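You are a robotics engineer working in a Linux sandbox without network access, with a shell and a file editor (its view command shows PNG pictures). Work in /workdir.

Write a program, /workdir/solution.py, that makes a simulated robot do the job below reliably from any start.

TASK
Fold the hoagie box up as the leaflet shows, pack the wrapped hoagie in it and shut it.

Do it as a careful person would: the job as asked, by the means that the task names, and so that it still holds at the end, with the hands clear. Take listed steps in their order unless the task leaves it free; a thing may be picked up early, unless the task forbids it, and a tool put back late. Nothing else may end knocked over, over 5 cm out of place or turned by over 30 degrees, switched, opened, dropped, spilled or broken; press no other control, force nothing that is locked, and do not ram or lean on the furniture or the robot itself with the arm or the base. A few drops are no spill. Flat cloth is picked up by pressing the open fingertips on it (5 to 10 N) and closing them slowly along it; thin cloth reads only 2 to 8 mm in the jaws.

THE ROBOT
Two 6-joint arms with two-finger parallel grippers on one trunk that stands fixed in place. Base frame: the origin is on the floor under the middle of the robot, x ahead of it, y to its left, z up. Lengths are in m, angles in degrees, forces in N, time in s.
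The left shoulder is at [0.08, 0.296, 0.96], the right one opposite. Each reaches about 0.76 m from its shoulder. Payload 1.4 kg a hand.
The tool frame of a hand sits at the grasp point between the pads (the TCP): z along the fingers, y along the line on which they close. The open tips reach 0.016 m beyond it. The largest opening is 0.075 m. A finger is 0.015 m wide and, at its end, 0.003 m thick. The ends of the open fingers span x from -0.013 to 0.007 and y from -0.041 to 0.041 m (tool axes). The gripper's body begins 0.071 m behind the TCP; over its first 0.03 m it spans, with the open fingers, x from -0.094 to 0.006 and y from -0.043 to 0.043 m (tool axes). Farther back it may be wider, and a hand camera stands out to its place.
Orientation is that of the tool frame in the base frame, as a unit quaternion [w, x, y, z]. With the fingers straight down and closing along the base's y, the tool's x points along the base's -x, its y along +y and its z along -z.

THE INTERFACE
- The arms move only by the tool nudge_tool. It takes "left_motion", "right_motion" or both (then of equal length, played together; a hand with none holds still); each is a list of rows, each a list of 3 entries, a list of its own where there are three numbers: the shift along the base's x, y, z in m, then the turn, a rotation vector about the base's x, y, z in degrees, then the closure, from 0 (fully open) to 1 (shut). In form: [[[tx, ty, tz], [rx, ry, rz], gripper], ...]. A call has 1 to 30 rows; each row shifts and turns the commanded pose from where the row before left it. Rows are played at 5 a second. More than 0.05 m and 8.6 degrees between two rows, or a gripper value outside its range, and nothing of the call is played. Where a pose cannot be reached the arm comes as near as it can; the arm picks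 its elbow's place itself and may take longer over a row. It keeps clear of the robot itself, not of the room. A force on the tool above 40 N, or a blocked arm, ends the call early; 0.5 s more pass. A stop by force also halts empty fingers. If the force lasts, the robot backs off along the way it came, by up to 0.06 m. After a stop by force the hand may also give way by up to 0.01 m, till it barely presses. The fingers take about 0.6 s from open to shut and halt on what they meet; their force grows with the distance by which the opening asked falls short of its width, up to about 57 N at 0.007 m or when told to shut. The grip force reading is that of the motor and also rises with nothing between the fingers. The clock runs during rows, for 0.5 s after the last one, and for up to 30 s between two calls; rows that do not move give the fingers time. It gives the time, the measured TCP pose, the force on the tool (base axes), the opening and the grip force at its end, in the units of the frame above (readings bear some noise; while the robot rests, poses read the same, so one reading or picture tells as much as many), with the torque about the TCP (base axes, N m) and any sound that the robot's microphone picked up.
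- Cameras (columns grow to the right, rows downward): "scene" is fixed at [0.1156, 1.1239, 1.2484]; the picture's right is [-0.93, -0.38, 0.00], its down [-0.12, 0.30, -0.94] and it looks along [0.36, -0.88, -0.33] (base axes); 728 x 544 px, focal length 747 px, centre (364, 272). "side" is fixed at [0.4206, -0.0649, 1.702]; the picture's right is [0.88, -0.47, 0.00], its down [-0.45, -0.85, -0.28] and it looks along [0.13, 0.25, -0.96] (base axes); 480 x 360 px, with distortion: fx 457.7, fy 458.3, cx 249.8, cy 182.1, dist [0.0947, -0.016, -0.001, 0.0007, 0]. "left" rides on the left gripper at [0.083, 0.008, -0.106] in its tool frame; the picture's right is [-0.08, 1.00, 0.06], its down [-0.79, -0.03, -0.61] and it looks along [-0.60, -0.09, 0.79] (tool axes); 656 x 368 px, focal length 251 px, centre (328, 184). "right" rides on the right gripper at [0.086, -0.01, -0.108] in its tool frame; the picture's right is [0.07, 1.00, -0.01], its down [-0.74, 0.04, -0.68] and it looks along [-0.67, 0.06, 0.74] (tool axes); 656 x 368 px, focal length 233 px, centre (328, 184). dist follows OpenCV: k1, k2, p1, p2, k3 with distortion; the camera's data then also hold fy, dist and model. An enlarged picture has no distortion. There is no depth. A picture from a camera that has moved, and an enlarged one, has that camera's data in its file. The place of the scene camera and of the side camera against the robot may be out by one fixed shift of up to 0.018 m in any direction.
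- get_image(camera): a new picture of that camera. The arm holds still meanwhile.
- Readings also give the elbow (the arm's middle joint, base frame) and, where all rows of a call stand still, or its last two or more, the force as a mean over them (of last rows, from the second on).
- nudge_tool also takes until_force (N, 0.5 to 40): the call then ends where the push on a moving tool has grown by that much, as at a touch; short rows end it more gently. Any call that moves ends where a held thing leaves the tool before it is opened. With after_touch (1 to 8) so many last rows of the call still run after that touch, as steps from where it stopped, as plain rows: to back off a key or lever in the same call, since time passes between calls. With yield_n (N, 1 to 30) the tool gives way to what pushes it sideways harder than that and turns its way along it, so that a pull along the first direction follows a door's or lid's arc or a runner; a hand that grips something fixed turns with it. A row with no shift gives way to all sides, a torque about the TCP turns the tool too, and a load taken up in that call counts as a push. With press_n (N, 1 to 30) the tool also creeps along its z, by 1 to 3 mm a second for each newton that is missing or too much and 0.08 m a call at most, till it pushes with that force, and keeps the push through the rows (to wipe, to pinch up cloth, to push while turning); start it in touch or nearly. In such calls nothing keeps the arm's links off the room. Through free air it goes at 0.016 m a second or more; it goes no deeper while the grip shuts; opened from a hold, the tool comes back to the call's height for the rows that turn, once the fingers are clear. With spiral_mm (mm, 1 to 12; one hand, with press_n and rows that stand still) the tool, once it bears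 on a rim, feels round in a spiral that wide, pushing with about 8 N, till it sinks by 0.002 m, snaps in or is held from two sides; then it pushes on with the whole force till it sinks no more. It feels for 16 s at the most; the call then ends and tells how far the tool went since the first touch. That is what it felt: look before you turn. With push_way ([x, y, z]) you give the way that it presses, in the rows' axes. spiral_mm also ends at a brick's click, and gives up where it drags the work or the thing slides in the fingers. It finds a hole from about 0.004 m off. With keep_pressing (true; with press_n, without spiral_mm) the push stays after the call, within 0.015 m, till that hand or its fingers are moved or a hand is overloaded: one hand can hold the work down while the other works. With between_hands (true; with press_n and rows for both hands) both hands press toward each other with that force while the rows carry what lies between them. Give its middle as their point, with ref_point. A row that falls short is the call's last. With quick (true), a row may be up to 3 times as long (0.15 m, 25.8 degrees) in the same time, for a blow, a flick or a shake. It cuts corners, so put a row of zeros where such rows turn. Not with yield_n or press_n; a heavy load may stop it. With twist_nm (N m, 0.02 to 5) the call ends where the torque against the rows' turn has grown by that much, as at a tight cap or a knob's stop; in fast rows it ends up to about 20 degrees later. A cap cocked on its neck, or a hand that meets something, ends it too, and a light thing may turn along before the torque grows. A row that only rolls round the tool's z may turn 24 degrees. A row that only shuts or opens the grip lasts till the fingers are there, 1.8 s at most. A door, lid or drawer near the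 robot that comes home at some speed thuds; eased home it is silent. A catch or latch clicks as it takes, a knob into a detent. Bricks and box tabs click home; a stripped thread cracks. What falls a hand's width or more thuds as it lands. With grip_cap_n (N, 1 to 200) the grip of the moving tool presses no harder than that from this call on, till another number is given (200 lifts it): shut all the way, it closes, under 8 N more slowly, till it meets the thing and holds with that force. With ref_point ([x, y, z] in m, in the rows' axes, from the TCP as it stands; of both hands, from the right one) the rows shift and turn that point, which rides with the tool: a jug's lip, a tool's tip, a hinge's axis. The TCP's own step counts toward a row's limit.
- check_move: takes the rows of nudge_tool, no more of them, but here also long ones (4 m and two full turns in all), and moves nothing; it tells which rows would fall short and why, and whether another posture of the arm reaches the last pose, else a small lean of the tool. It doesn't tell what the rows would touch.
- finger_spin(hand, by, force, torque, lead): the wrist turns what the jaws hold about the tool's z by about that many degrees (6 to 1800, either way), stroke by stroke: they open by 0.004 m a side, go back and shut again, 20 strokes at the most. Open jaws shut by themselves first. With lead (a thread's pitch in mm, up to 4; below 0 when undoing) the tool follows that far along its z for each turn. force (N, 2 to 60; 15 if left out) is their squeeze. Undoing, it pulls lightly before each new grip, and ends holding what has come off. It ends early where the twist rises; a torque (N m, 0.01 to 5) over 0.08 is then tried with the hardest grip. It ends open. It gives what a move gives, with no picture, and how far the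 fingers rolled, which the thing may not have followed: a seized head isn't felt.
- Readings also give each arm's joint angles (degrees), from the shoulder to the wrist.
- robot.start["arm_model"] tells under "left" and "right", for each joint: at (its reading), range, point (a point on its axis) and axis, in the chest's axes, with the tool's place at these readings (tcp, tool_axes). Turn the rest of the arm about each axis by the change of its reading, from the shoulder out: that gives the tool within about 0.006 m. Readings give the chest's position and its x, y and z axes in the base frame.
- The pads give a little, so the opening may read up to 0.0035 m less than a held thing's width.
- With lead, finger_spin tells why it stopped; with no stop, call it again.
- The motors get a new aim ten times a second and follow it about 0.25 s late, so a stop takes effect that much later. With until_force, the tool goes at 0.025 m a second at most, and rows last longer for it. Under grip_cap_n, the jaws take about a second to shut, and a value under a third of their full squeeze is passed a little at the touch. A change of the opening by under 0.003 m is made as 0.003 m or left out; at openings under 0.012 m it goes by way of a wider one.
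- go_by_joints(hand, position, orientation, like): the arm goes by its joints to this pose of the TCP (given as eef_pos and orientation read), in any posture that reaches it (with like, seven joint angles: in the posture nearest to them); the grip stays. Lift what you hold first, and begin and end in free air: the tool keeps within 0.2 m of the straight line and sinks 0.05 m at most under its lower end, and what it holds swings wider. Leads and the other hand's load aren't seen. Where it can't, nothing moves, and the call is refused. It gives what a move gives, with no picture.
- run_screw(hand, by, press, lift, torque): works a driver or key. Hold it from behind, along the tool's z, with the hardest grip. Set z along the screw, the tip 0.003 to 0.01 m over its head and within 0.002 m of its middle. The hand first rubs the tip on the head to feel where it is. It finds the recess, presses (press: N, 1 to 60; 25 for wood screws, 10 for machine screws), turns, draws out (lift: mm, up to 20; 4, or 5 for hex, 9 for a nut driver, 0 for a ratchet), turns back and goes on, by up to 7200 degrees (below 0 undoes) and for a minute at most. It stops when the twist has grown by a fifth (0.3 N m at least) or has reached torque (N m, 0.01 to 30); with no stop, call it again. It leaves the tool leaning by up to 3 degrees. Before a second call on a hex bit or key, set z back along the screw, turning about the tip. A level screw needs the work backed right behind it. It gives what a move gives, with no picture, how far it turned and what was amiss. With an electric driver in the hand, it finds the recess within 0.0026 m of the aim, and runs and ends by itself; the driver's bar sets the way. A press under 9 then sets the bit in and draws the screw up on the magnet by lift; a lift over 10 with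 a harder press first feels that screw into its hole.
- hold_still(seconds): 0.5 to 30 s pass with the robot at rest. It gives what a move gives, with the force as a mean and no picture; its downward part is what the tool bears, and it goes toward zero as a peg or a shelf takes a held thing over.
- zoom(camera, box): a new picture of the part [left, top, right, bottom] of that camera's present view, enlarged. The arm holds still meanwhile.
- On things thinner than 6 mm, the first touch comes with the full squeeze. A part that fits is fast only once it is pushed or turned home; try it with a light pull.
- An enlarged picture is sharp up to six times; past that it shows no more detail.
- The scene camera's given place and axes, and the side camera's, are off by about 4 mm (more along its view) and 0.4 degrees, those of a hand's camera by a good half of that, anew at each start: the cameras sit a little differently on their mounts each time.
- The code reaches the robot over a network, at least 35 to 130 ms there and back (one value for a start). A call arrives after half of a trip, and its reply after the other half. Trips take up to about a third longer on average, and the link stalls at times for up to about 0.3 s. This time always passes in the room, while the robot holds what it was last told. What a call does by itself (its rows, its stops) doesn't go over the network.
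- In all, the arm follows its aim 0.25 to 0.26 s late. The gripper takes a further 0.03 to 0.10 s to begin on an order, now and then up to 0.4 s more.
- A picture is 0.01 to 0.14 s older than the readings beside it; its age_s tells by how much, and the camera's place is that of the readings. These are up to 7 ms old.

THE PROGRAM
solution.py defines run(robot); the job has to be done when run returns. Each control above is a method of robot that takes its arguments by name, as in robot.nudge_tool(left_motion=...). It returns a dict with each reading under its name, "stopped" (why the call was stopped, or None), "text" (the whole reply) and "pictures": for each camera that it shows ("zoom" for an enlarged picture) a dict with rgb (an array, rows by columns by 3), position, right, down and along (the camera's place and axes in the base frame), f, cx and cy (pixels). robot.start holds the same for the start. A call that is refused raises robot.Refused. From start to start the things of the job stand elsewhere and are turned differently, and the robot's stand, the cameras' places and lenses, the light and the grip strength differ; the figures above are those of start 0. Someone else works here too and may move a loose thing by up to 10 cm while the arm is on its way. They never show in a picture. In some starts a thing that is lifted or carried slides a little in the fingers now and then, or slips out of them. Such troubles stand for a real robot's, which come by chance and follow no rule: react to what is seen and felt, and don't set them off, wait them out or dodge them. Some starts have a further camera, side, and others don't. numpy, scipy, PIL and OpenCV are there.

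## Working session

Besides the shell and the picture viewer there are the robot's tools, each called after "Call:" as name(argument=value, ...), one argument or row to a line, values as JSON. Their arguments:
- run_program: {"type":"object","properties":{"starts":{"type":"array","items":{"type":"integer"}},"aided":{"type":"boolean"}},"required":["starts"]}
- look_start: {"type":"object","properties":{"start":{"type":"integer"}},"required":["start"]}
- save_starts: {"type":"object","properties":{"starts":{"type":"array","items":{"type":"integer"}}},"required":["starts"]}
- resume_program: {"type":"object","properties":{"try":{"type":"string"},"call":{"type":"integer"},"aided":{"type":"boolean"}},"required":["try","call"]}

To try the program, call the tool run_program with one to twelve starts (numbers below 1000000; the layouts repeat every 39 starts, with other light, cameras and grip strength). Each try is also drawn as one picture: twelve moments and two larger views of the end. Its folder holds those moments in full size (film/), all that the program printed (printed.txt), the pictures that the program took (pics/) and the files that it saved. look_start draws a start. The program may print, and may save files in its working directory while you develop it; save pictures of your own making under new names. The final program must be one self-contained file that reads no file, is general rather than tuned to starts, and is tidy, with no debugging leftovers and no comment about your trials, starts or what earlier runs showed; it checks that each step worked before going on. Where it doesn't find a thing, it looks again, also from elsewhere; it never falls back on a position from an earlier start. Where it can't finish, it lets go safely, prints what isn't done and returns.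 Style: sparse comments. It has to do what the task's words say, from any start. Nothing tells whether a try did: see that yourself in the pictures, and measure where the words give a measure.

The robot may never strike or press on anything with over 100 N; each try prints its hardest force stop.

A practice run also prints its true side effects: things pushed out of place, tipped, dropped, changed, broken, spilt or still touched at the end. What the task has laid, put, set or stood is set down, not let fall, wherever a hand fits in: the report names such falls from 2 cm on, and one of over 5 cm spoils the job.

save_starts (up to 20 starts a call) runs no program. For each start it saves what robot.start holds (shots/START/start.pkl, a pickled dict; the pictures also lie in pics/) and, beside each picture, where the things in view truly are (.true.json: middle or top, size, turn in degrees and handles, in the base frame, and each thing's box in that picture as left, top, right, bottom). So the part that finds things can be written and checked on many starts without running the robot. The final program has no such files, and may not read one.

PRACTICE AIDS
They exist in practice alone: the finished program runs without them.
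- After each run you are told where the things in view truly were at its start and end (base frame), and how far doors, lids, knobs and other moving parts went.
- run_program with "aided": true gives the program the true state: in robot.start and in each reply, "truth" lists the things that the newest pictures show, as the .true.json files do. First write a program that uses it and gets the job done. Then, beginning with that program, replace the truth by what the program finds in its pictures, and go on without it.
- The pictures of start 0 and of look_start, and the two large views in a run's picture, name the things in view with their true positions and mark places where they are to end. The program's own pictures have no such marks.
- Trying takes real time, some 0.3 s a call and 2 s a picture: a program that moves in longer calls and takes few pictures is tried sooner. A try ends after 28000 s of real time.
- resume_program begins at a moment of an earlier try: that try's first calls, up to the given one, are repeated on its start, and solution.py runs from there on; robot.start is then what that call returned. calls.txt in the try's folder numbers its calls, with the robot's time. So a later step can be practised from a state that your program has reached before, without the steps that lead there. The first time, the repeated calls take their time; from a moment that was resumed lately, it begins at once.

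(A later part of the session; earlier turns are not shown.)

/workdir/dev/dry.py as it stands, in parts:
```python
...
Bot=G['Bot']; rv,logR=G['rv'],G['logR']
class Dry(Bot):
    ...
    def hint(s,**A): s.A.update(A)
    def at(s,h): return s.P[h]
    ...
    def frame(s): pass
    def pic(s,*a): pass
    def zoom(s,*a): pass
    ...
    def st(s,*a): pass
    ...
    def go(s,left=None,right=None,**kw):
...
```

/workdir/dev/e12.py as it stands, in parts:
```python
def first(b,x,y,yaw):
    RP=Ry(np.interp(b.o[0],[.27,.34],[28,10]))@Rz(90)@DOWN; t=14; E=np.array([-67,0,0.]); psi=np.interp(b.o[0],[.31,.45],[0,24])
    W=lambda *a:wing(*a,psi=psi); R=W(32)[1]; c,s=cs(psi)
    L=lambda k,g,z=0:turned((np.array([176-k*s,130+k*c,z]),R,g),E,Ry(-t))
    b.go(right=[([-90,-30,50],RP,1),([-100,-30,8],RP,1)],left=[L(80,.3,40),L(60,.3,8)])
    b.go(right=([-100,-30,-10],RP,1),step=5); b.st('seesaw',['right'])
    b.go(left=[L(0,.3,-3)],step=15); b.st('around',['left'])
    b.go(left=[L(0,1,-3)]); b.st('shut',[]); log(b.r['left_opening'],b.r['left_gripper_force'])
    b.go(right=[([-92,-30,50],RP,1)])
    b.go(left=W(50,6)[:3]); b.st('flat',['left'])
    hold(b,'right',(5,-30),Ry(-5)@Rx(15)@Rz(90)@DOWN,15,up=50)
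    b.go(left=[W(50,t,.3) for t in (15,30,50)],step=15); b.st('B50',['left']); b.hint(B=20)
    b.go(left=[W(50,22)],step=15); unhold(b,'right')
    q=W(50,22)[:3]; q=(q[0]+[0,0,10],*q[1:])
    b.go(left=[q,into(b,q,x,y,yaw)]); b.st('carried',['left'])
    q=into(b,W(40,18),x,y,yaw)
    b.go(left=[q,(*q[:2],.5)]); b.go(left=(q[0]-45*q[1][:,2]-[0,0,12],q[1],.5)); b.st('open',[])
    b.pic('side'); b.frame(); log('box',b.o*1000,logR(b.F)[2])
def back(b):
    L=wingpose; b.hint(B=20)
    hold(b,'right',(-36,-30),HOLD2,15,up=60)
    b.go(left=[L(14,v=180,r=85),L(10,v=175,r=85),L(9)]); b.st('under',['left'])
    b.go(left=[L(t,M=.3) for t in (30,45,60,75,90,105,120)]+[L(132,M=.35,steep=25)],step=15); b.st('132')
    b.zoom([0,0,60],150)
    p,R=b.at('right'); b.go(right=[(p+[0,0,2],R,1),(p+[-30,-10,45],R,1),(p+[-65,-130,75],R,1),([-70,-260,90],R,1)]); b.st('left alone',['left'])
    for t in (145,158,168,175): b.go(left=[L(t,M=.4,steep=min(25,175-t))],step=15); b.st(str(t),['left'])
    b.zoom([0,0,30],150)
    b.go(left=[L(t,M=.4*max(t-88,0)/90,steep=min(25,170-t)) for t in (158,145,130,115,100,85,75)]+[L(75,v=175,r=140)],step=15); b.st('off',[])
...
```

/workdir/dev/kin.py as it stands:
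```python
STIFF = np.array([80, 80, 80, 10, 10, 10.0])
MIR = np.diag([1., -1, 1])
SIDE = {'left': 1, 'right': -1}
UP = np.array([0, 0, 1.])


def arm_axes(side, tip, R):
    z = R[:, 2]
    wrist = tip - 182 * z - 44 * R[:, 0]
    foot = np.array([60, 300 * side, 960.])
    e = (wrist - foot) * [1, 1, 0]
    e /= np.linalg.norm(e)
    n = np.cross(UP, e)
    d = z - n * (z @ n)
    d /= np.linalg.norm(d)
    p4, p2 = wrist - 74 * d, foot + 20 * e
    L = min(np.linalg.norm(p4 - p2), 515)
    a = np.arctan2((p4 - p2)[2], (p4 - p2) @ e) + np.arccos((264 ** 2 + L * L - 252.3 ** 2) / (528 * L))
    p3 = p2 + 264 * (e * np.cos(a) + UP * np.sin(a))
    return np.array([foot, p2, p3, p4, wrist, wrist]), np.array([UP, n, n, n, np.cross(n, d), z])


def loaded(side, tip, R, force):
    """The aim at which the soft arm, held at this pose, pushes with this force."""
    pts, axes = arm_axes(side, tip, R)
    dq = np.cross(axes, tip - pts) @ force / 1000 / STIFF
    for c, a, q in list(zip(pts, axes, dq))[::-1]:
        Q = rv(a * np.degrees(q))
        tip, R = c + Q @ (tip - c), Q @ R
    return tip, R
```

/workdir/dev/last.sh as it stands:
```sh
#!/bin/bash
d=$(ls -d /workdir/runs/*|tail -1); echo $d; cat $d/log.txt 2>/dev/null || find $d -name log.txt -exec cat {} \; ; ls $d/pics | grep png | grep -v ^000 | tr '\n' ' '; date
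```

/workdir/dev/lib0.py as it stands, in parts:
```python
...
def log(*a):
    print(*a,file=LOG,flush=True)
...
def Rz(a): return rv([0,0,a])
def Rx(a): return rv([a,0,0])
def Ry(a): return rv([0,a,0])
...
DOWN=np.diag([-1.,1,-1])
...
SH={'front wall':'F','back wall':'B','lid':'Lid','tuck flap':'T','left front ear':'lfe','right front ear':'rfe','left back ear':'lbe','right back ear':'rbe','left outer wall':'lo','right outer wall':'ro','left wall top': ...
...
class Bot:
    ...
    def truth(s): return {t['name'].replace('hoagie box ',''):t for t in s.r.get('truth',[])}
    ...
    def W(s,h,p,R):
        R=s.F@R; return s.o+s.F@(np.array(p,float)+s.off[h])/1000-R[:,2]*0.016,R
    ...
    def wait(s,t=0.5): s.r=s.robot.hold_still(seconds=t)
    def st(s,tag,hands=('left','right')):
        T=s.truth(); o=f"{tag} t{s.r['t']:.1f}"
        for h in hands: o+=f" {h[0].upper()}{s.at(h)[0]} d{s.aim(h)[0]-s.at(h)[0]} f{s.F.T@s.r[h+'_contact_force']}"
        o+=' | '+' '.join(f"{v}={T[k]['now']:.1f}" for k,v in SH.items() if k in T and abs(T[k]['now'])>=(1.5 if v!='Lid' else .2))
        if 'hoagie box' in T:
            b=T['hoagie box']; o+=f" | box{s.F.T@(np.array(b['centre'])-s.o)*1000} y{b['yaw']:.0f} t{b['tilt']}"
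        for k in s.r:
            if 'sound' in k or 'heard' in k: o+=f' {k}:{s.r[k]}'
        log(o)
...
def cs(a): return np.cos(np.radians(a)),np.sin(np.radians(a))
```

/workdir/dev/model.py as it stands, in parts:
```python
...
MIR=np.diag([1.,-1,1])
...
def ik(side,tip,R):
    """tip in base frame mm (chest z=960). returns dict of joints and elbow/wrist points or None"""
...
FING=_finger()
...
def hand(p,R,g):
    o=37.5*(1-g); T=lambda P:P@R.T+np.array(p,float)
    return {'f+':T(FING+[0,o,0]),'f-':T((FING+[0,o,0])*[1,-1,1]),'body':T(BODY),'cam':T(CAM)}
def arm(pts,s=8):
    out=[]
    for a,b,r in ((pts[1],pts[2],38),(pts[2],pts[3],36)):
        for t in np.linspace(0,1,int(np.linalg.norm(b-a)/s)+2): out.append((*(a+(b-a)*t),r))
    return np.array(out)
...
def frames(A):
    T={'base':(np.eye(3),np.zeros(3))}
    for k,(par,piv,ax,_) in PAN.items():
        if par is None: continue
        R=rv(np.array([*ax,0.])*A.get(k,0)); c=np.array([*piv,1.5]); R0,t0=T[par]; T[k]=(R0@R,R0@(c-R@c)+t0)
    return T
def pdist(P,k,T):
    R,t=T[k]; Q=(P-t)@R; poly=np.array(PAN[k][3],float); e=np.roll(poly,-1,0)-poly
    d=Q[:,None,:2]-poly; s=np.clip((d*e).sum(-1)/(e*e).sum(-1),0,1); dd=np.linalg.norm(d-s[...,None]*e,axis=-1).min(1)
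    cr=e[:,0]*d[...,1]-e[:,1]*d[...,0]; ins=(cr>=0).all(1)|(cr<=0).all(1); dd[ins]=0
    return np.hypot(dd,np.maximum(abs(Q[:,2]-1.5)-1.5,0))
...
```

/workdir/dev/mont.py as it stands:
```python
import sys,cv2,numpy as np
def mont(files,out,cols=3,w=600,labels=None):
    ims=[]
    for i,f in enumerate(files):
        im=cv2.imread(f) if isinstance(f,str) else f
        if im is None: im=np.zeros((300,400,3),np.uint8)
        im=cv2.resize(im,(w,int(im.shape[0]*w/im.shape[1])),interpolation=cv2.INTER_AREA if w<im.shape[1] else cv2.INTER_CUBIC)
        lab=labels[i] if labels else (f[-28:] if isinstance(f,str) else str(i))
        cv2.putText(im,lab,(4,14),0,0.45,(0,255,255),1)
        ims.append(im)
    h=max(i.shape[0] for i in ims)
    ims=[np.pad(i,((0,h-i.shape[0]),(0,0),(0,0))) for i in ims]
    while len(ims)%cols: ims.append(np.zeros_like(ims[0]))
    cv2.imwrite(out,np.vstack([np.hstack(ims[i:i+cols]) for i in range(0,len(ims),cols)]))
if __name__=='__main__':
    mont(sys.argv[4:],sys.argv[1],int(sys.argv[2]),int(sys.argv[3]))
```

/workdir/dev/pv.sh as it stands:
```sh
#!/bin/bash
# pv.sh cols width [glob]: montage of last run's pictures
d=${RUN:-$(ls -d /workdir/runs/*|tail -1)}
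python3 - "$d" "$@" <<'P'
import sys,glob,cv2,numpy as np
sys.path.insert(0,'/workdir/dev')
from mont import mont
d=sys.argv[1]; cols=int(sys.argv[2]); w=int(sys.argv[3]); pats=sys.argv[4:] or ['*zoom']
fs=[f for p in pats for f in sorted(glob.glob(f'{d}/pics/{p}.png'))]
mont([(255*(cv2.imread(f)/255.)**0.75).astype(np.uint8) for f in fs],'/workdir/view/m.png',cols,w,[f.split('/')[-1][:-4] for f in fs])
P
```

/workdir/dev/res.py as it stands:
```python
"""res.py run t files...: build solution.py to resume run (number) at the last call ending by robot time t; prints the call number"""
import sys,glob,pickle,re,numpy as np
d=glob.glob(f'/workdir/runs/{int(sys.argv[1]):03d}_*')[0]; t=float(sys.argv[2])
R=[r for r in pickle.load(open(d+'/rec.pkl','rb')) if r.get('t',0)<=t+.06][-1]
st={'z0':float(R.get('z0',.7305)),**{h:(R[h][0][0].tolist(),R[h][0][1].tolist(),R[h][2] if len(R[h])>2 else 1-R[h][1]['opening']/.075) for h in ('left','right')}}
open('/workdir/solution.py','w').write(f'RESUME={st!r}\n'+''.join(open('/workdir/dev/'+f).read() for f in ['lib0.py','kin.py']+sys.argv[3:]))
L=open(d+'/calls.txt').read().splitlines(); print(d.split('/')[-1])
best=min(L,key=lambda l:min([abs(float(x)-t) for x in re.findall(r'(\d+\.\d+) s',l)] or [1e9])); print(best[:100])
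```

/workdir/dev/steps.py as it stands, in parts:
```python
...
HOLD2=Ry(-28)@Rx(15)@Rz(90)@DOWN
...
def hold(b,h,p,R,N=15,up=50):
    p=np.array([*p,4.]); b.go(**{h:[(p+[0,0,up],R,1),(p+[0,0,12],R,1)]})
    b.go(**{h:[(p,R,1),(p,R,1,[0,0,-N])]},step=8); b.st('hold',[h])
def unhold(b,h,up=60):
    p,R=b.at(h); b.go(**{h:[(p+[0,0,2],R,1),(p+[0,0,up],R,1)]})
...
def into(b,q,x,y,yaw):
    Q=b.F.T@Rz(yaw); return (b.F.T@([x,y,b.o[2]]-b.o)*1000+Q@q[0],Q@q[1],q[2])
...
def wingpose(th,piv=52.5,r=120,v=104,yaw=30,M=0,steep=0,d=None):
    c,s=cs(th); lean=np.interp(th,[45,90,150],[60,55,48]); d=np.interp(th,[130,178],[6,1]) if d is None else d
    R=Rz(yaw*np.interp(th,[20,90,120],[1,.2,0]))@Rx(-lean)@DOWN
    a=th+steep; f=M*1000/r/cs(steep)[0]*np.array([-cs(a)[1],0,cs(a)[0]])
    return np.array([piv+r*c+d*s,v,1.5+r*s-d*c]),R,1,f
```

View /workdir/view/m.png

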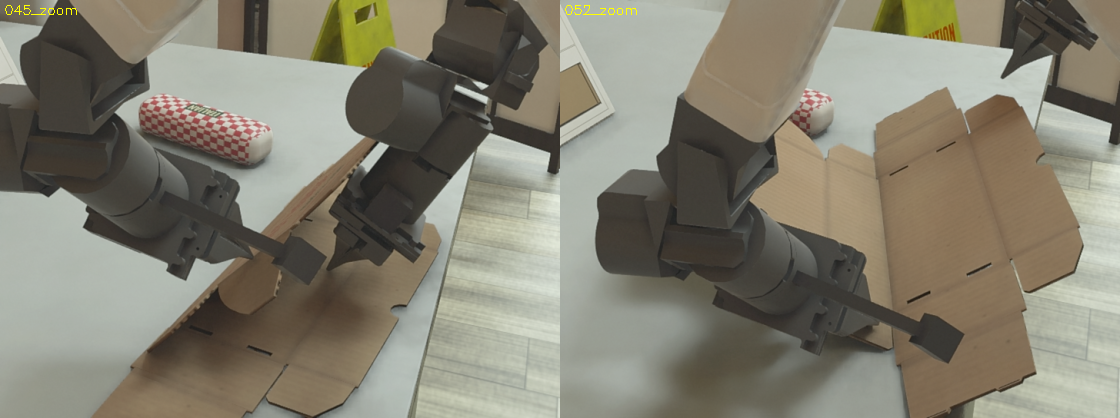

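```bash
cd /workdir
python3 - <<'E'
s=open('dev/e12.py').read()
f=s[:s.index('def back')]
f=f.replace("for t in (15,30,50)","for t in (15,30,45,57)").replace("q=into(b,W(40,18),x,y,yaw)","q=into(b,W(40,6),x,y,yaw)").replace("-45*q[1][:,2]-[0,0,12]","-50*q[1][:,2]")
f=f.replace("[.31,.45],[0,24]","[.25,.45],[6,24]")
open('dev/steps.py','a').write(f)
E
cat > dev/e13.py <<'E'
def back(b,B0,B1,spot,R,N):
    L=lambda t,**k:wingpose(t,**{'r':150,'v':96,'yaw':38,**k}); b.hint(B=B0)
    hold(b,'right',spot,R,N,up=60)
    b.go(left=[L(B0+10,v=200,r=110),L(B0-10,v=180,r=110),L(B0-10)]); b.st('under',['left'])
    ts=np.linspace(B0,B1,9); S=.55*(B1-14)
    for part in (ts[:5],ts[5:7],ts[7:]): b.go(left=[L(t,M=.3) for t in part],step=20); b.st(str(part[-1]),['left'])
    b.zoom([0,0,60],150)
    b.go(left=[L(t,M=.3*max(t-S,0)/(B1-S)) for t in np.linspace(B1,S-10,7)]+[L(S-10,v=175,r=150)],step=20); b.st('off',[]); b.hint(B=S)
    unhold(b,'right')
def frontpose(t,M=0,r=48,v=-50):
    c,s=cs(t); d=np.interp(t,[20,90,175],[8,4,0])
    R=Rz(np.interp(t,[30,100],[45,30]))@Ry(-np.interp(t,[30,100,170],[55,35,25]))@Rz(-90)@DOWN
    return np.array([-52.5-r*c-d*s,v,1.5+r*s-d*c]),R,1,M*1000/r*np.array([s,0,c])
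def front(b,F0,F1):
    P=frontpose; q=P(20); b.hint(F=F0)
    b.go(right=[(q[0]+[-30,-30,80],q[1],1),(q[0]+[-30,-30,0],q[1],1),q,P(F0)]); b.st('under',['right'])
    hold(b,'left',(30,45),MIR@Ry(-22)@Rx(25)@Rz(90)@DOWN@MIR,18,up=70)
    ts=np.linspace(F0,F1,9); S=.55*(F1-14)
    for part in (ts[:5],ts[5:7],ts[7:]): b.go(right=[P(t,M=.3) for t in part],step=12); b.st(str(part[-1]),['right'])
    b.zoom([0,0,60],120)
    b.go(right=[P(t,M=.3*max(t-S,0)/(F1-S)) for t in np.linspace(F1,max(20,S-15),7)],step=12); q=P(max(20,S-15)); b.hint(F=S)
    b.go(right=[(q[0]+[-25,-25,0],q[1],1),(q[0]+[-25,-60,70],q[1],1)]); b.st('off',[])
    unhold(b,'left')
def walls(b):
    front(b,32,65)
    b.go(left=([40,220,110],wingpose(30)[1],1))
    back(b,20,120,(-36,-30),HOLD2,15)
    back(b,58,168,(-22,-160),Ry(-15)@Rx(25)@Rz(90)@DOWN,24)
    front(b,25,176)
def run(robot):
    b=Bot(robot); b.pic('side'); b.frame()
    first(b,.42,.09,0); walls(b)
E
for x in .267:.39 .345:.42 .447:.44; do echo $x; python3 dev/dry.py ${x%:*} .066 0 "first(b,${x#*:},.09,0)" steps.py e13.py; done;for x in .40 .44; do echo $x; python3 dev/dry.py $x .09 0 '(b.go(left=wing(35)),walls(b))' steps.py e13.py; done
```

```text
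.267:.39
1 first -13 [R f+/stand 14 @2.0] [R f-/stand 17 @2.0] [R body/stand 18 @2.0]
2 first -12 [R f+/stand 14 @0.3] [R f-/stand 17 @0.3] [R body/stand 18 @0.3]
5 first -9 [R f+/stand 17 @0.3] [R f-/stand 20 @0.3]
9 first -6 [L j3 -169 @4.0]
.345:.42
.447:.44
9 first -6 [L j4 -85 @4.0]
.40
2 front 16 [R cam/stand 0 @1.0] [R body/stand 5 @1.7]
5 front 19 [R cam/stand 0 @0.3]
6 front 19 [R cam/stand 6 @0.3]
7 front 19 [R cam/stand 14 @0.3]
8 front 21 [R cam/stand 0 @4.3]
9 front 22 [R cam/stand 0 @0.3] [R body/stand 10 @1.0]
12 hold -33 [R cam/stand 0 @0.3]
28 front 16 [R cam/stand 0 @1.0] [R body/stand 5 @1.7]
29 hold -33 [L body/T 0 @0.7]
31 front 19 [R cam/stand 0 @0.3]
33 front 19 [hands 15 @2.0]
34 front 21 [hands 15 @0.3]
35 front 22 [R cam/stand 8 @1.0]
.44
2 front 16 [R cam/stand 0 @1.3]
9 front 22 [R cam/stand 4 @1.0]
28 front 16 [R cam/stand 0 @1.3]
29 hold -33 [L body/T 0 @0.7]
33 front 19 [hands 15 @2.0]
34 front 21 [hands 15 @0.3]
```

```bash
cd /workdir && cat > dev/orient.py <<'E'
import sys; sys.path.insert(0,'/workdir/dev')
import model as M, numpy as np, itertools
from model import Rx,Ry,Rz,DOWN
from scipy.spatial import cKDTree
def O(a,b,c): return Ry(a)@Rx(b)@Rz(c)@DOWN
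def margins(side,p,R,g,T,other=None,xs=(400,440),y=80,skip=(),near=22,yaw=0):
    m={}; H=M.hand(p,R,g); P=np.vstack([H['f+'][::7],H['f-'][::7],H['body'][::9],H['cam'][::5]]); far=np.linalg.norm(P-p,axis=1)>np.hypot(near,37.5*(1-g))
    F=Rz(yaw)
    def put(k,v): m[k]=min(m.get(k,1e9),v)
    for x in xs:
        c=np.array([x,y,740.]); k=M.ik(side,F@p+c,F@R); put('reach',(512-k['L'])*1.)
        if not k['pts']: return m
        j=k['j']; put('j4',(88-abs(j[3]))*2); put('j5',(75-abs(j[4]))*2); put('j6',(118-abs(j[5]))*2); put('j3',(172-j[2])*2)
        W=P@F.T+c; put('stand',np.hypot(np.maximum(W[:,0]-150,0),np.maximum(W[:,2]-893,0)).min()-12)
        pts=[(q-c)@F for q in k['pts']]; A=M.arm(pts,20); d=pts[3]-pts[2]; e=pts[2]-pts[0]; n=np.cross([0,0,1],e); a5=np.cross(d,n); a5/=np.linalg.norm(a5)
        A=np.vstack([A,[*(pts[3]+a5*48),34],[*pts[2],40]])
        for pn in ('Lid','T','lw','rw'): put('arm/'+pn,(M.pdist(A[:,:3],pn,T)-A[:,3]).min())
        put('arm/table',(A[:,2]-A[:,3]).min())
        if other is not None: put('hands',min(other.query(P)[0].min(),(other.query(A[:,:3])[0]-A[:,3]).min())-8)
    Q=P[np.linalg.norm(P-p,axis=1)>62]; put('table',Q[:,2].min())
    for pn in M.PAN:
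        put(pn,M.pdist(Q if pn in skip else P[far] if pn!='base' else Q,pn,T).min())
    return m
def cloud(p,R,g): return cKDTree(np.vstack(list(M.hand(np.array(p,float),R,g).values()))[::3])
def search(side,states,A=range(-60,31,15),B=range(-60,61,15),C=range(-150,181,30),cost=None,top=4,cap=20,g=1,tag='',**kw):
    out=[]; S=[(np.array(p,float),M.frames(a)) for p,a in states]
    for a,b,c in itertools.product(A,B,C):
        R=O(a,b,c); w=(1e9,'')
        for p,T in S:
            m=margins(side,p,R,g,T,**kw); w=min(w,min((v,k) for k,v in m.items()))
            if w[0]<-5: break
        out.append((min(w[0],cap)-(cost(R) if cost else 0),a,b,c,w))
    out.sort(reverse=True); print(tag,' | '.join(f'({a},{b},{c}) {w[1]} {w[0]:.0f} s{s:.0f}' for s,a,b,c,w in out[:top]))
def behind(R,n,g=1,h=45):
    """how far the finger's flank stands out in front of its tip along n (mm)"""
    P=M.FING[M.FING[:,2]>-h]; P=np.vstack([P,P*[1,-1,1]]); d=P@R.T@n; return d.max()-d[P[:,2]>-1].max()
E
cat > /tmp/a.py <<'E'
import sys; sys.path.insert(0,'/workdir/dev')
from orient import *
for B in (20,86):
  search(1,[((28,60,3),dict(B=B,F=f)) for f in (20,90,135,176)],tag='holder',cost=lambda R:10*(1+R[2,2]),near=30)
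for t in (25,40,90,135,176):
    c,s=np.cos(np.radians(t)),np.sin(np.radians(t)); n=np.array([s,0,c])
    search(-1,[((-52.5-48*c-5*s,-55,1.5+48*s-5*c),dict(B=86,F=t))],tag=t,skip=('F',),cost=lambda R:behind(R,n,h=25)*2,C=range(-60,181,15))
E
time python3 /tmp/a.py
```

```text
holder (0,0,90) F 21 s20 | (0,0,60) F 20 s20 | (0,0,30) B 22 s20 | (0,0,0) B 22 s20
holder (-15,0,-90) F 7 s7 | (-15,-15,-90) F 5 s5 | (-15,0,90) arm/T 5 s5 | (-15,-15,90) F 3 s2
25 (-30,60,120) j4 9 s-13 | (-30,-15,90) F 19 s-14 | (-30,0,90) stand 22 s-14 | (-15,-30,165) stand 19 s-14
40 (-30,45,105) stand 22 s1 | (-30,30,105) stand 21 s-2 | (-30,15,105) stand 22 s-3 | (-30,0,105) stand 21 s-3
90 (-15,45,135) rfe 23 s20 | (-15,45,120) rfe 27 s20 | (-15,45,105) rfe 29 s20 | (-15,45,90) F 28 s20
135 (0,45,135) rw 22 s20 | (0,45,120) rfe 31 s20 | (0,45,105) rfe 32 s20 | (0,45,90) arm/T 28 s20
176 (-15,45,120) ri 25 s20 | (-15,30,120) rw 32 s20 | (-15,30,105) Lid 40 s20 | (-15,30,90) Lid 38 s20
real	0m35.749s
user	0m35.886s
sys	0m0.055s
```

```bash
cd /workdir && cat >> dev/steps.py <<'E'
def O(a,b,c): return Ry(a)@Rx(b)@Rz(c)@DOWN
E
cat > dev/e13.py <<'E'
def back(b,B0,B1,spot,R,N):
    L=lambda t,**k:wingpose(t,**{'r':150,'v':96,'yaw':38,**k}); b.hint(B=B0)
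    hold(b,'right',spot,R,N,up=90)
    b.go(left=[L(B0+10,v=200,r=110),L(B0-10,v=180,r=110),L(B0-10)]); b.st('under',['left'])
    ts=np.linspace(B0,B1,9); S=.55*(B1-14)
    for part in (ts[:5],ts[5:7],ts[7:]): b.go(left=[L(t,M=.3) for t in part],step=20); b.st(str(part[-1]),['left'])
    b.zoom([0,0,60],150)
    b.go(left=[L(t,M=.3*max(t-S,0)/(B1-S)) for t in np.linspace(B1,S-10,7)]+[L(S-10,v=185,r=140)],step=20); b.st('off',[]); b.hint(B=S)
    unhold(b,'right')
def fgrip(tilt,phi,g=1,r=36,v=-45,lean=20,N=0):
    (c,s),(C,S)=cs(tilt),cs(phi)
    return np.array([52.5-105*c-r*C,v,1.5+105*s+r*S]),O(phi-90,lean,90),g,np.array([0,0,-N])
def tipF(b,B0):
    L=lambda t,**k:wingpose(t,**{'r':185,'v':70,'yaw':25,'d':-7,**k})
    b.go(left=[L(B0+12,v=190),L(B0+12)],right=[fgrip(35,50,.2,r=120)]); b.go(left=[L(t) for t in (B0-15,B0-38)]); b.st('tipped',['left'])
    q=fgrip(35,35); R=fgrip(0,52)[1]
    b.go(right=[(fgrip(35,35,r=85)[0],R,.2),(q[0],R,.2)],step=15); b.zoom([0,0,60],150)
    b.go(right=[(q[0],R,1)]); b.st('pinch',['right']); log(b.r['right_opening'])
    b.go(left=[L(B0-30,v=190),([40,260,170],L(90)[1],1)])
    b.go(right=[fgrip(20,60,N=3),fgrip(8,72,N=3),fgrip(0,85,N=5),fgrip(0,96,N=5)],step=12); b.st('F90',['right']); b.zoom([0,0,60],150)
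    b.go(right=[fgrip(0,62),fgrip(0,62,.4)]); b.go(right=fgrip(0,62,.4,r=100)); b.st('off',[])
def frontpose(t,M=0,r=48,v=-55):
    c,s=cs(t); d=np.interp(t,[20,90,175],[10,4,0])
    R=O(np.interp(t,[40,100],[-35,-15]),30,100)
    return np.array([-52.5-r*c-d*s,v,1.5+r*s-d*c]),R,1,M*1000/r*np.array([s,0,c])
def front(b,F0,F1):
    P=frontpose; q=P(F0-12); b.hint(F=F0)
    hold(b,'left',(31,50),O(-15,-15,-90),22,up=80)
    b.go(right=[(q[0]+[-25,-10,70],q[1],1),(q[0]+[-25,-10,0],q[1],1),q]); b.st('under',['right'])
    ts=np.linspace(F0,F1,9); S=.55*(F1-14)
    for part in (ts[:5],ts[5:7],ts[7:]): b.go(right=[P(t,M=.3) for t in part],step=12); b.st(str(part[-1]),['right'])
    b.zoom([0,0,60],120)
    b.go(right=[P(t,M=.3*max(t-S,0)/(F1-S)) for t in np.linspace(F1,S-20,7)],step=12); q=P(S-20); b.hint(F=S)
    b.go(right=[(q[0]+[-15,-20,60],q[1],1)]); b.st('off',[])
    p,R=b.at('left'); b.go(left=[(p+[0,0,2],R,1),(p+[-20,10,80],R,1)]); b.st('done',[])
def walls(b):
    b.go(left=([60,220,110],wingpose(30)[1],1))
    back(b,20,118,(-36,-30),HOLD2,15)
    back(b,56,168,(-22,-165),O(-15,30,90),24)
    tipF(b,84)
    front(b,42,176)
def run(robot):
    b=Bot(robot); b.pic('side'); b.frame()
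    first(b,.42,.09,0); walls(b)
E
for x in .40 .44; do echo $x; python3 dev/dry.py $x .09 0 '(b.go(left=wing(35)),walls(b))' steps.py e13.py; done; python3 dev/res.py 29 21 steps.py e13.py
```

```text
.40
23 tipF 19 [L reach 7 @1.0] [L j4 -97 @2.0]
29 front 29 [R body/stand 0 @1.7]
30 front 31 [R body/stand 10 @0.3]
31 front 31 [hands 8 @2.0]
32 front 31 [hands 1 @1.3]
33 front 33 [hands 1 @1.3]
.44
19 tipF 15 [L j4 -87 @1.0]
20 tipF 15 [L reach 9 @2.0]
23 tipF 19 [L reach -28 @1.0]
29 front 29 [R body/stand 19 @2.0]
31 front 31 [hands 8 @2.0]
32 front 31 [hands 1 @1.3]
33 front 33 [hands 1 @1.3]
029_start10
14 20.9 s nudge_tool
```

```bash
cd /workdir && sed -i "s/{'r':185,'v':70,'yaw':25,'d':-7/{'r':170,'v':70,'yaw':30,'d':-7/; s/L(B0-30,v=190),/L(B0-20,v=150,r=190),/; s/r=48,v=-55/r=48,v=-70/; s/\[-35,-15\]),30,100/[-28,-15]),38,100/; s/(31,50),O(-15,-15,-90)/(31,55),O(-15,-20,-90)/" dev/e13.py; for x in .40 .44; do echo $x; python3 dev/dry.py $x .09 0 '(b.go(left=wing(35)),walls(b))' steps.py e13.py; done; python3 dev/res.py 29 21 steps.py e13.py
```

```text
.40
23 tipF 19 [L j4 -95 @2.0]
29 front 29 [R body/stand 8 @2.0]
.44
19 tipF 15 [L j4 -83 @1.0]
23 tipF 19 [L reach -1 @2.0] [L j4 -99 @1.7]
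029_start10
14 20.9 s nudge_tool
```

Call:
resume_program(
  try="029_start10",
  call=14,
  aided=true,
)

```text
start 10: the program ran to its end; ended at 135 s after 56 calls; force stops 0; side effects: hoagie box on the floor; picture: runs/030_start10/film.png
truly, at the start (base frame, m): hoagie box middle [0.439, 0.093, 0.732], turned -92.0 degrees; wrapped hoagie middle [0.616, -0.139, 0.753], turned -10.0 degrees; hoagie box inside top [0.443, 0.093, 0.733], turned -92.0 degrees; hoagie box right front ear middle [0.353, -0.04, 0.732], turned to -0.0 degrees (shut 90.0, open 0.0); hoagie box right inner wall middle [0.432, -0.12, 0.732], turned to 0.0 degrees (shut 90.0, open 0.0); hoagie box right wall top middle [0.433, -0.087, 0.732], turned to 0.0 degrees (shut 90.0, open 0.0); hoagie box right outer wall middle [0.435, -0.053, 0.732], turned to 0.0 degrees (shut 90.0, open 0.0); hoagie box left front ear middle [0.362, 0.231, 0.732], turned to -0.0 degrees (shut 90.0, open 0.0); hoagie box front wall middle [0.357, 0.096, 0.732], turned to -0.0 degrees (shut 90.0, open 0.0); hoagie box left outer wall middle [0.444, 0.24, 0.732], turned to -0.0 degrees (shut 90.0, open 0.0); hoagie box right back ear middle [0.516, -0.045, 0.732], turned to 0.0 degrees (shut 90.0, open 0.0); hoagie box left wall top middle [0.445, 0.273, 0.732], turned to 0.0 degrees (shut 90.0, open 0.0); hoagie box left inner wall middle [0.446, 0.307, 0.732], turned to 0.0 degrees (shut 90.0, open 0.0); hoagie box left back ear middle [0.525, 0.226, 0.732], turned to 0.0 degrees (shut 90.0, open 0.0); hoagie box back wall middle [0.522, 0.09, 0.732], turned to -0.0 degrees (shut 90.0, open 0.0); hoagie box right lid wing middle [0.6, -0.039, 0.732], turned to 0.0 degrees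 (shut 90.0, open 0.0)
truly, at the end (base frame, m): hoagie box middle [0.268, -0.067, 0.025], turned -90.0 degrees; wrapped hoagie middle [0.616, -0.139, 0.753], turned -10.0 degrees; hoagie box inside top [0.272, -0.067, 0.024], turned -90.0 degrees; leaflet middle [0.881, 0.152, 0.863], turned -91.0 degrees
truly, parts that move: hoagie box right front ear turns from 90 (shut) to 0 (open) degrees: -0 at the start, -0 to 1.5 on the way, 1.1 at the end; hoagie box right inner wall turns from 90 (shut) to 0 (open) degrees: 0 at the start, 0 to 0 on the way, -0 at the end; hoagie box right wall top turns from 90 (shut) to 0 (open) degrees: 0 at the start, 0 to 1 on the way, 0.7 at the end; hoagie box right outer wall turns from 90 (shut) to 0 (open) degrees: 0 at the start, -0.3 to 1.5 on the way, -0.3 at the end; hoagie box left front ear turns from 90 (shut) to 0 (open) degrees: -0 at the start, -0 to 0.1 on the way, 0 at the end; hoagie box front wall turns from 90 (shut) to 0 (open) degrees: -0 at the start, -8.7 to 1.1 on the way, 1.1 at the end; hoagie box left outer wall turns from 90 (shut) to 0 (open) degrees: -0 at the start, -1.3 to 0.7 on the way, -1.3 at the end; hoagie box right back ear turns from 90 (shut) to 0 (open) degrees: 0 at the start, 0 to 0.4 on the way, 0.3 at the end
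```

```bash
cd /workdir && dev/last.sh | grep -v drag | cut -c1-200; dev/pv.sh 3 480
```

```text
/workdir/runs/030_start10
seesaw t26.0 R[-99 -26 -2] d[-1 -4 -8] f[0 1 3] | F=-2.5 | box[-2 0 16] y-86 t14
around t27.6 L[170 129 58] d[-0 1 -2] f[0 1 0] | F=-2.5 | box[-2 0 16] y-86 t14
shut t28.8 | F=-8.7 Lid=6.9 lw=33.9 | box[-2 0 9] y-86 t7
0.0021 53.8
flat t31.3 L[170 120 35] d[4 2 -0] f[-4 -1 1] | B=2.0 Lid=3.6 lw=52.8 | box[-7 4 1] y-87 t0
hold t36.0 R[2 -29 5] d[-34 -37 -42] f[-0 1 17] | B=3.2 Lid=2.5 lw=53.1 | box[-6 5 1] y-87 t0
B50 t38.7 L[102 120 115] d[-4 -4 3] f[3 -1 -2] | B=49.0 Lid=7.3 lw=53.8 | box[-7 5 1] y-87 t0
carried t44.1 L[242 129 76] d[2 2 0] f[-2 -0 -0] | B=19.9 Lid=1.7 rfe=1.5 ro=1.5 lw=52.1 | box[71 22 4] y-91 t2
open t46.9 | B=18.4 Lid=0.7 lw=29.4 | box[76 22 18] y-92 t19
box [419 92 730] -1.9834766945093065
hold t54.4 R[-40 -29 4] d[-49 -54 -61] f[-0 -0 16] | B=17.1 lw=29.4 | box[-3 -0 1] y-92 t0
under t57.2 L[201 105 22] d[-0 -9 -0] f[-3 1 1] | B=16.3 Lid=-0.4 lw=49.9 | box[-2 -1 1] y-93 t0
69.0 t59.9 L[110 101 128] d[-5 -9 14] f[2 0 -3] | B=63.7 Lid=7.1 lw=37.5 | box[-2 -1 1] y-93 t1
93.5 t61.3 L[51 100 143] d[-10 -5 8] f[6 1 -2] | B=91.0 Lid=7.0 lw=30.4 | box[-2 -1 1] y-93 t0
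118.0 t62.8 L[-13 97 134] d[-8 -0 -1] f[5 2 -1] | B=117.7 Lid=7.0 lw=30.4 | box[-2 -1 1] y-93 t0
off t67.3 | B=55.0 Lid=1.1 lw=30.4 | box[-2 -1 1] y-93 t0
hold t76.6 R[-30 -169 -0] d[-95 -72 -57] f[-1 -1 23] | B=54.8 lw=30.4 | box[-2 -2 1] y-93 t0
under t79.2 L[159 96 103] d[2 0 2] f[-1 -0 -2] | B=54.8 Lid=1.0 lw=30.4 | box[-2 -2 1] y-93 t0
112.0 t81.9 L[1 94 140] d[-8 2 -1] f[5 1 1] | B=113.1 Lid=4.3 lw=30.4 | box[-2 -2 1] y-93 t0
140.0 t83.3 L[-55 96 98] d[-12 2 -2] f[3 1 2] | B=115.0 Lid=2.5 lw=30.4 rw=-20.7 | box[-50 2 1] y-78 t0
168.0 t84.9 L[-77 101 33] d[-20 -2 -5] f[3 1 -1] | B=94.4 Lid=-0.7 lw=30.3 rw=-14.6 | box[-88 -7 1] y-65 t0
off t90.5 | B=59.4 lw=30.2 rw=-14.6 | box[-95 -9 1] y-63 t0
tipped t98.3 L[167 68 133] d[-1 2 -5] f[4 2 0] | B=59.4 Lid=0.5 lw=30.2 rw=-14.6 | box[-98 -16 1] y-64 t0
pinch t101.8 R[-67 -46 84] d[4 1 -2] f[1 0 0] | B=59.4 Lid=0.5 lw=30.2 rw=-14.6 | box[-98 -16 1] y-64 t0
0.0
   SHORT left  row 8 (row 8: joint 4 at its end (1 is at the shoulder); short by 0.024 m and 2.0 degrees)
F90 t106.5 R[-57 -56 23] d[1 0 -2] f[-3 -3 1] | B=59.4 Lid=0.5 lw=30.2 rw=-14.6 | box[-98 -16 1] y-64 t0
off t109.9 | B=59.4 Lid=0.5 lw=30.2 rw=-14.6 | box[-98 -16 1] y-64 t0
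hold t118.2 L[22 61 -2] d[-90 29 -50] f[-1 -1 19] | B=58.8 Lid=-0.8 lw=29.9 rw=-14.5 | box[-212 -78 -43] y-69 t22
under t120.4 R[-101 -69 20] d[2 -1 -2] f[-2 -1 2] |  | box[-145 -164 -706] y-90 t39 heard:thud
109.0 t123.9 R[-8 -76 63] d[2 1 -2] f[-1 -0 -1] |  | box[-145 -164 -706] y-90 t39
142.5 t125.3 R[-9 -89 21] d[2 1 -1] f[-1 -1 2] |  | box[-145 -164 -706] y-90 t39
176.0 t127.1 R[-16 -90 4] d[-12 -6 -29] f[-7 -8 18] |  | box[-145 -164 -706] y-90 t39
off t132.1 |  | box[-145 -164 -706] y-90 t39
done t134.6 |  | box[-145 -164 -706] y-90 t39
020_side.png 039_side.png 050_scene.png 051_zoom.png 063_zoom.png 071_zoom.png 076_zoom.png 088_zoom.png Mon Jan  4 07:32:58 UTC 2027
```

View /workdir/view/m.png

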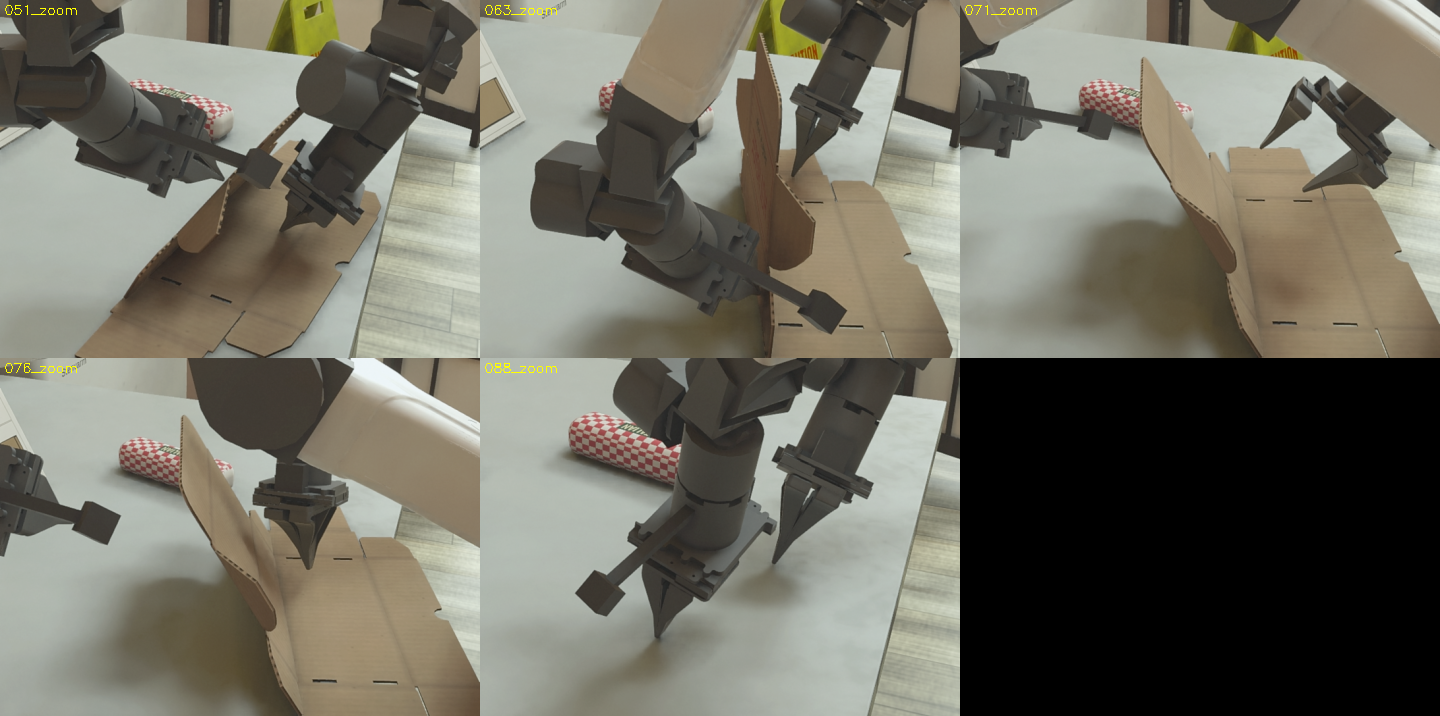

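```bash
cd /workdir && cat > /tmp/a.py <<'E'
import sys; sys.path.insert(0,'/workdir/dev')
from orient import *
for p in ((-25,-145,3),(-20,-168,3),(10,-172,3),(0,-195,3),(-105,-125,3)):
  search(-1,[(p,dict(B=f)) for f in (172,160,150,140,125,110,95,80,65)],tag=p,cost=lambda R:15*(1+R[2,2]),near=30,skip=('ro','rt','ri','rfe','F'),A=range(-45,16,15),B=range(0,61,15),C=range(-60,151,30),cap=30)
E
time python3 /tmp/a.py
```

```text
(-25, -145, 3) (0,45,0) rw 12 s7 | (0,30,-60) rw 9 s7 | (-15,45,-30) rw 11 s6 | (-15,45,0) rw 9 s5
(-20, -168, 3) (0,30,-30) ri 23 s21 | (-15,30,-30) rw 22 s20 | (-15,45,0) ri 24 s20 | (0,45,0) ri 23 s18
(10, -172, 3) (-30,30,-30) rbe 26 s22 | (-15,30,-30) rbe 24 s21 | (0,30,-30) rbe 21 s19 | (0,45,0) rbe 23 s18
(0, -195, 3) (0,30,0) ri 35 s28 | (-15,30,0) ri 38 s28 | (-15,30,-30) ri 33 s28 | (-30,15,-30) rw 29 s26
(-105, -125, 3) (-15,30,150) stand 13 s10 | (-15,45,150) j6 14 s10 | (-15,45,120) rw 14 s9 | (0,30,150) rw 8 s6
real	0m36.772s
user	0m36.842s
sys	0m0.051s
```

```bash
cd /workdir && sed -i "s/(-22,-165),O(-15,30,90),24/(0,-182),O(-10,30,-15),24/; s/^    first(b,.42,.09,0); walls(b)/    back(b,56,168,(0,-182),O(-10,30,-15),24); tipF(b,b.truth()['back wall']['now']); b.frame(); front(b,42,176)/; s/L(B0-20,v=150,r=190),(\[40,260,170\],L(90)\[1\],1)/L(B0,v=150,r=190),([40,230,150],O(-15,-40,0),1)/" dev/e13.py; sed -n 36,39p runs/030_start10/calls.txt; python3 dev/res.py 30 69.5 steps.py e13.py
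```

```text
36 61.3 s nudge_tool
37 62.8 s nudge_tool
38 62.9 s get_image
39 63.1 s zoom
030_start10
41 69.3 s nudge_tool
```

Call:
resume_program(
  try="030_start10",
  call=41,
  aided=true,
)

```text
start 10: the program crashed; ended at 94 s after 11 calls; force stops 0; side effects: none; picture: runs/031_start10/film.png
truly, at the start (base frame, m): hoagie box middle [0.439, 0.093, 0.732], turned -92.0 degrees; wrapped hoagie middle [0.616, -0.139, 0.753], turned -10.0 degrees; hoagie box inside top [0.443, 0.093, 0.733], turned -92.0 degrees; hoagie box right front ear middle [0.353, -0.04, 0.732], turned to -0.0 degrees (shut 90.0, open 0.0); hoagie box right inner wall middle [0.432, -0.12, 0.732], turned to 0.0 degrees (shut 90.0, open 0.0); hoagie box right wall top middle [0.433, -0.087, 0.732], turned to 0.0 degrees (shut 90.0, open 0.0); hoagie box right outer wall middle [0.435, -0.053, 0.732], turned to 0.0 degrees (shut 90.0, open 0.0); hoagie box left front ear middle [0.362, 0.231, 0.732], turned to -0.0 degrees (shut 90.0, open 0.0); hoagie box front wall middle [0.357, 0.096, 0.732], turned to -0.0 degrees (shut 90.0, open 0.0); hoagie box left outer wall middle [0.444, 0.24, 0.732], turned to -0.0 degrees (shut 90.0, open 0.0); hoagie box right back ear middle [0.516, -0.045, 0.732], turned to 0.0 degrees (shut 90.0, open 0.0); hoagie box left wall top middle [0.445, 0.273, 0.732], turned to 0.0 degrees (shut 90.0, open 0.0); hoagie box left inner wall middle [0.446, 0.307, 0.732], turned to 0.0 degrees (shut 90.0, open 0.0); hoagie box left back ear middle [0.525, 0.226, 0.732], turned to 0.0 degrees (shut 90.0, open 0.0); hoagie box back wall middle [0.522, 0.09, 0.732], turned to -0.0 degrees (shut 90.0, open 0.0); hoagie box right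 lid wing middle [0.6, -0.039, 0.732], turned to 0.0 degrees (shut 90.0, open 0.0)
truly, at the end (base frame, m): hoagie box middle [0.417, 0.09, 0.732], turned -93.0 degrees; wrapped hoagie middle [0.616, -0.139, 0.753], turned -10.0 degrees; hoagie box inside top [0.421, 0.09, 0.733], turned -93.0 degrees; hoagie box right wall top middle [0.406, -0.09, 0.732], turned to -0.1 degrees (shut 90.0, open 0.0); hoagie box right inner wall middle [0.404, -0.123, 0.732], turned to 0.3 degrees (shut 90.0, open 0.0); hoagie box right outer wall middle [0.408, -0.056, 0.732], turned to 0.0 degrees (shut 90.0, open 0.0); hoagie box left lid wing middle [0.472, 0.211, 0.84], turned to 30.4 degrees (shut 90.0, open 0.0); hoagie box right back ear middle [0.469, -0.048, 0.76], turned to -1.3 degrees (shut 90.0, open 0.0); hoagie box right lid wing middle [0.469, -0.04, 0.842], turned to 0.0 degrees (shut 90.0, open 0.0); hoagie box right front ear middle [0.327, -0.04, 0.733], turned to 1.3 degrees (shut 90.0, open 0.0); hoagie box left back ear middle [0.484, 0.222, 0.76], turned to -1.3 degrees (shut 90.0, open 0.0); hoagie box left wall top middle [0.427, 0.27, 0.732], turned to 0.1 degrees (shut 90.0, open 0.0); hoagie box left inner wall middle [0.429, 0.304, 0.732], turned to -0.0 degrees (shut 90.0, open 0.0); hoagie box left outer wall middle [0.425, 0.237, 0.732], turned to 0.0 degrees (shut 90.0, open 0.0); hoagie box lid middle [0.476, 0.087, 0.841], turned to 22.0 degrees (shut 90.0, open 0.0); hoagie box tuck flap middle [0.465, 0.088, 0.918], turned to -0.0 degrees (shut 90.0, open 0.0)
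truly, parts that move: hoagie box right front ear turns from 90 (shut) to 0 (open) degrees: -0 at the start, -0 to 1.5 on the way, 1.3 at the end; hoagie box right inner wall turns from 90 (shut) to 0 (open) degrees: 0 at the start, 0 to 0.3 on the way, 0.3 at the end; hoagie box right wall top turns from 90 (shut) to 0 (open) degrees: 0 at the start, -0.2 to 0.2 on the way, -0.1 at the end; hoagie box right outer wall turns from 90 (shut) to 0 (open) degrees: 0 at the start, -0.1 to 1.5 on the way, 0 at the end; hoagie box left front ear turns from 90 (shut) to 0 (open) degrees: -0 at the start, -0 to 0.1 on the way, 0.1 at the end; hoagie box front wall turns from 90 (shut) to 0 (open) degrees: -0 at the start, -8.7 to 0.9 on the way, 0.9 at the end; hoagie box left outer wall turns from 90 (shut) to 0 (open) degrees: -0 at the start, -0 to -0 on the way, 0 at the end; hoagie box right back ear turns from 90 (shut) to 0 (open) degrees: 0 at the start, -6.4 to 0.1 on the way, -1.3 at the end
Traceback (most recent call last):
  File "solution.py", line 233, in run
    back(b,56,168,(0,-182),O(-10,30,-15),24); tipF(b,b.truth()['back wall']['now']); b.frame(); front(b,42,176)
                                                     ~~~~~~~~~^^^^^^^^^^^^^
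KeyError: 'back wall'
```

```bash
cd /workdir && dev/last.sh | grep -v drag | cut -c1-200; dev/pv.sh 4 400
```

```text
/workdir/runs/031_start10
hold t77.8 R[-6 -186 0] d[-56 -60 -63] f[-1 0 22] | Lid=1.1 lw=30.4 | box[0 -1 1] y-93 t0
under t80.0 L[160 95 103] d[1 1 2] f[3 1 -1] | B=54.9 Lid=1.1 lw=30.4 | box[0 -1 1] y-93 t0
112.0 t82.7 L[2 94 140] d[-9 2 -0] f[3 1 0] | B=112.7 Lid=4.2 lw=30.4 | box[0 -1 1] y-93 t0
140.0 t84.1 L[-57 94 101] d[-9 4 -4] f[4 1 0] | Lid=11.4 lw=30.4 | box[0 -1 1] y-93 t0
168.0 t85.5 L[-91 93 41] d[-6 6 -12] f[2 1 2] | Lid=47.2 rbe=-5.9 lw=30.4 | box[0 -1 1] y-93 t0
off t91.3 | B=76.2 Lid=22.0 lw=30.4 | box[0 -1 1] y-93 t0
056_side.png 066_scene.png 067_zoom.png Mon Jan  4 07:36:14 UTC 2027
```

View /workdir/view/m.png

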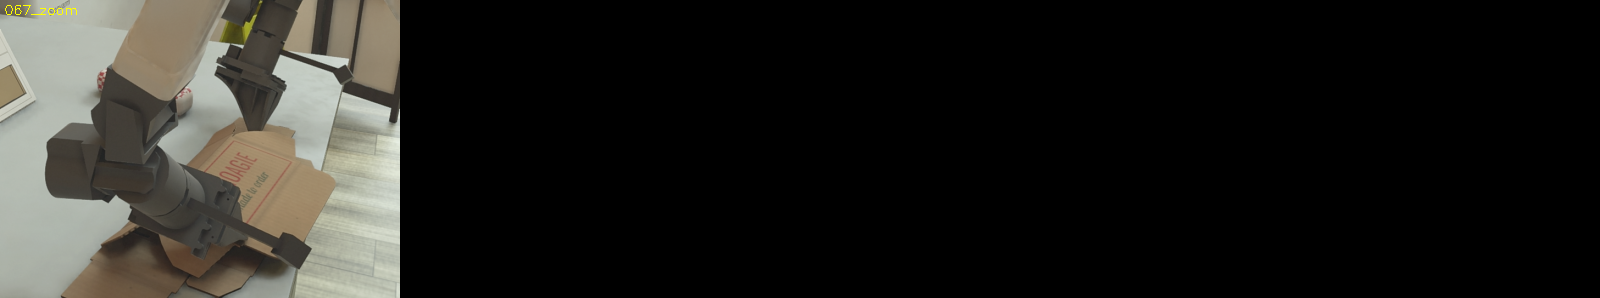

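```bash
cd /workdir && python3 - <<'E'
s=open('dev/lib0.py').read()
s=s.replace("""    def st(s,tag,hands=('left','right')):
""","""    def st(s,tag,hands=('left','right'),need=()):
        for cam in ('side','scene','left','right'):
            if all(k in s.truth() for k,v in SH.items() if v in need): break
            s.pic(cam)
""")
open('dev/lib0.py','w').write(s)
E
cat > dev/e14.py <<'E'
def run(robot):
    b=Bot(robot); b.pic('side'); b.frame()
    L=lambda t,**k:wingpose(t,**{'r':100,'v':96,'yaw':25,**k}); B0=55
    hold(b,'right',(0,-186),O(-10,30,-15),26,up=90)
    b.go(left=[L(B0-14,v=180,r=110),L(B0-14)]); b.st('under',['left'])
    b.go(left=[L(t,M=.3) for t in (60,75,90)],step=20)
    for t in (105,120,128,136,144,152,160,168): b.go(left=[L(t,M=.35)],step=20); b.st(str(t),['left'],need='B')
    b.zoom([0,60,30],100)
    for t in (150,130,110,90,70,50): b.go(left=[L(t,M=.2)],step=20); b.st(str(t),[],need='B')
E
python3 dev/res.py 30 69.5 steps.py e14.py
```

```text
030_start10
41 69.3 s nudge_tool
```

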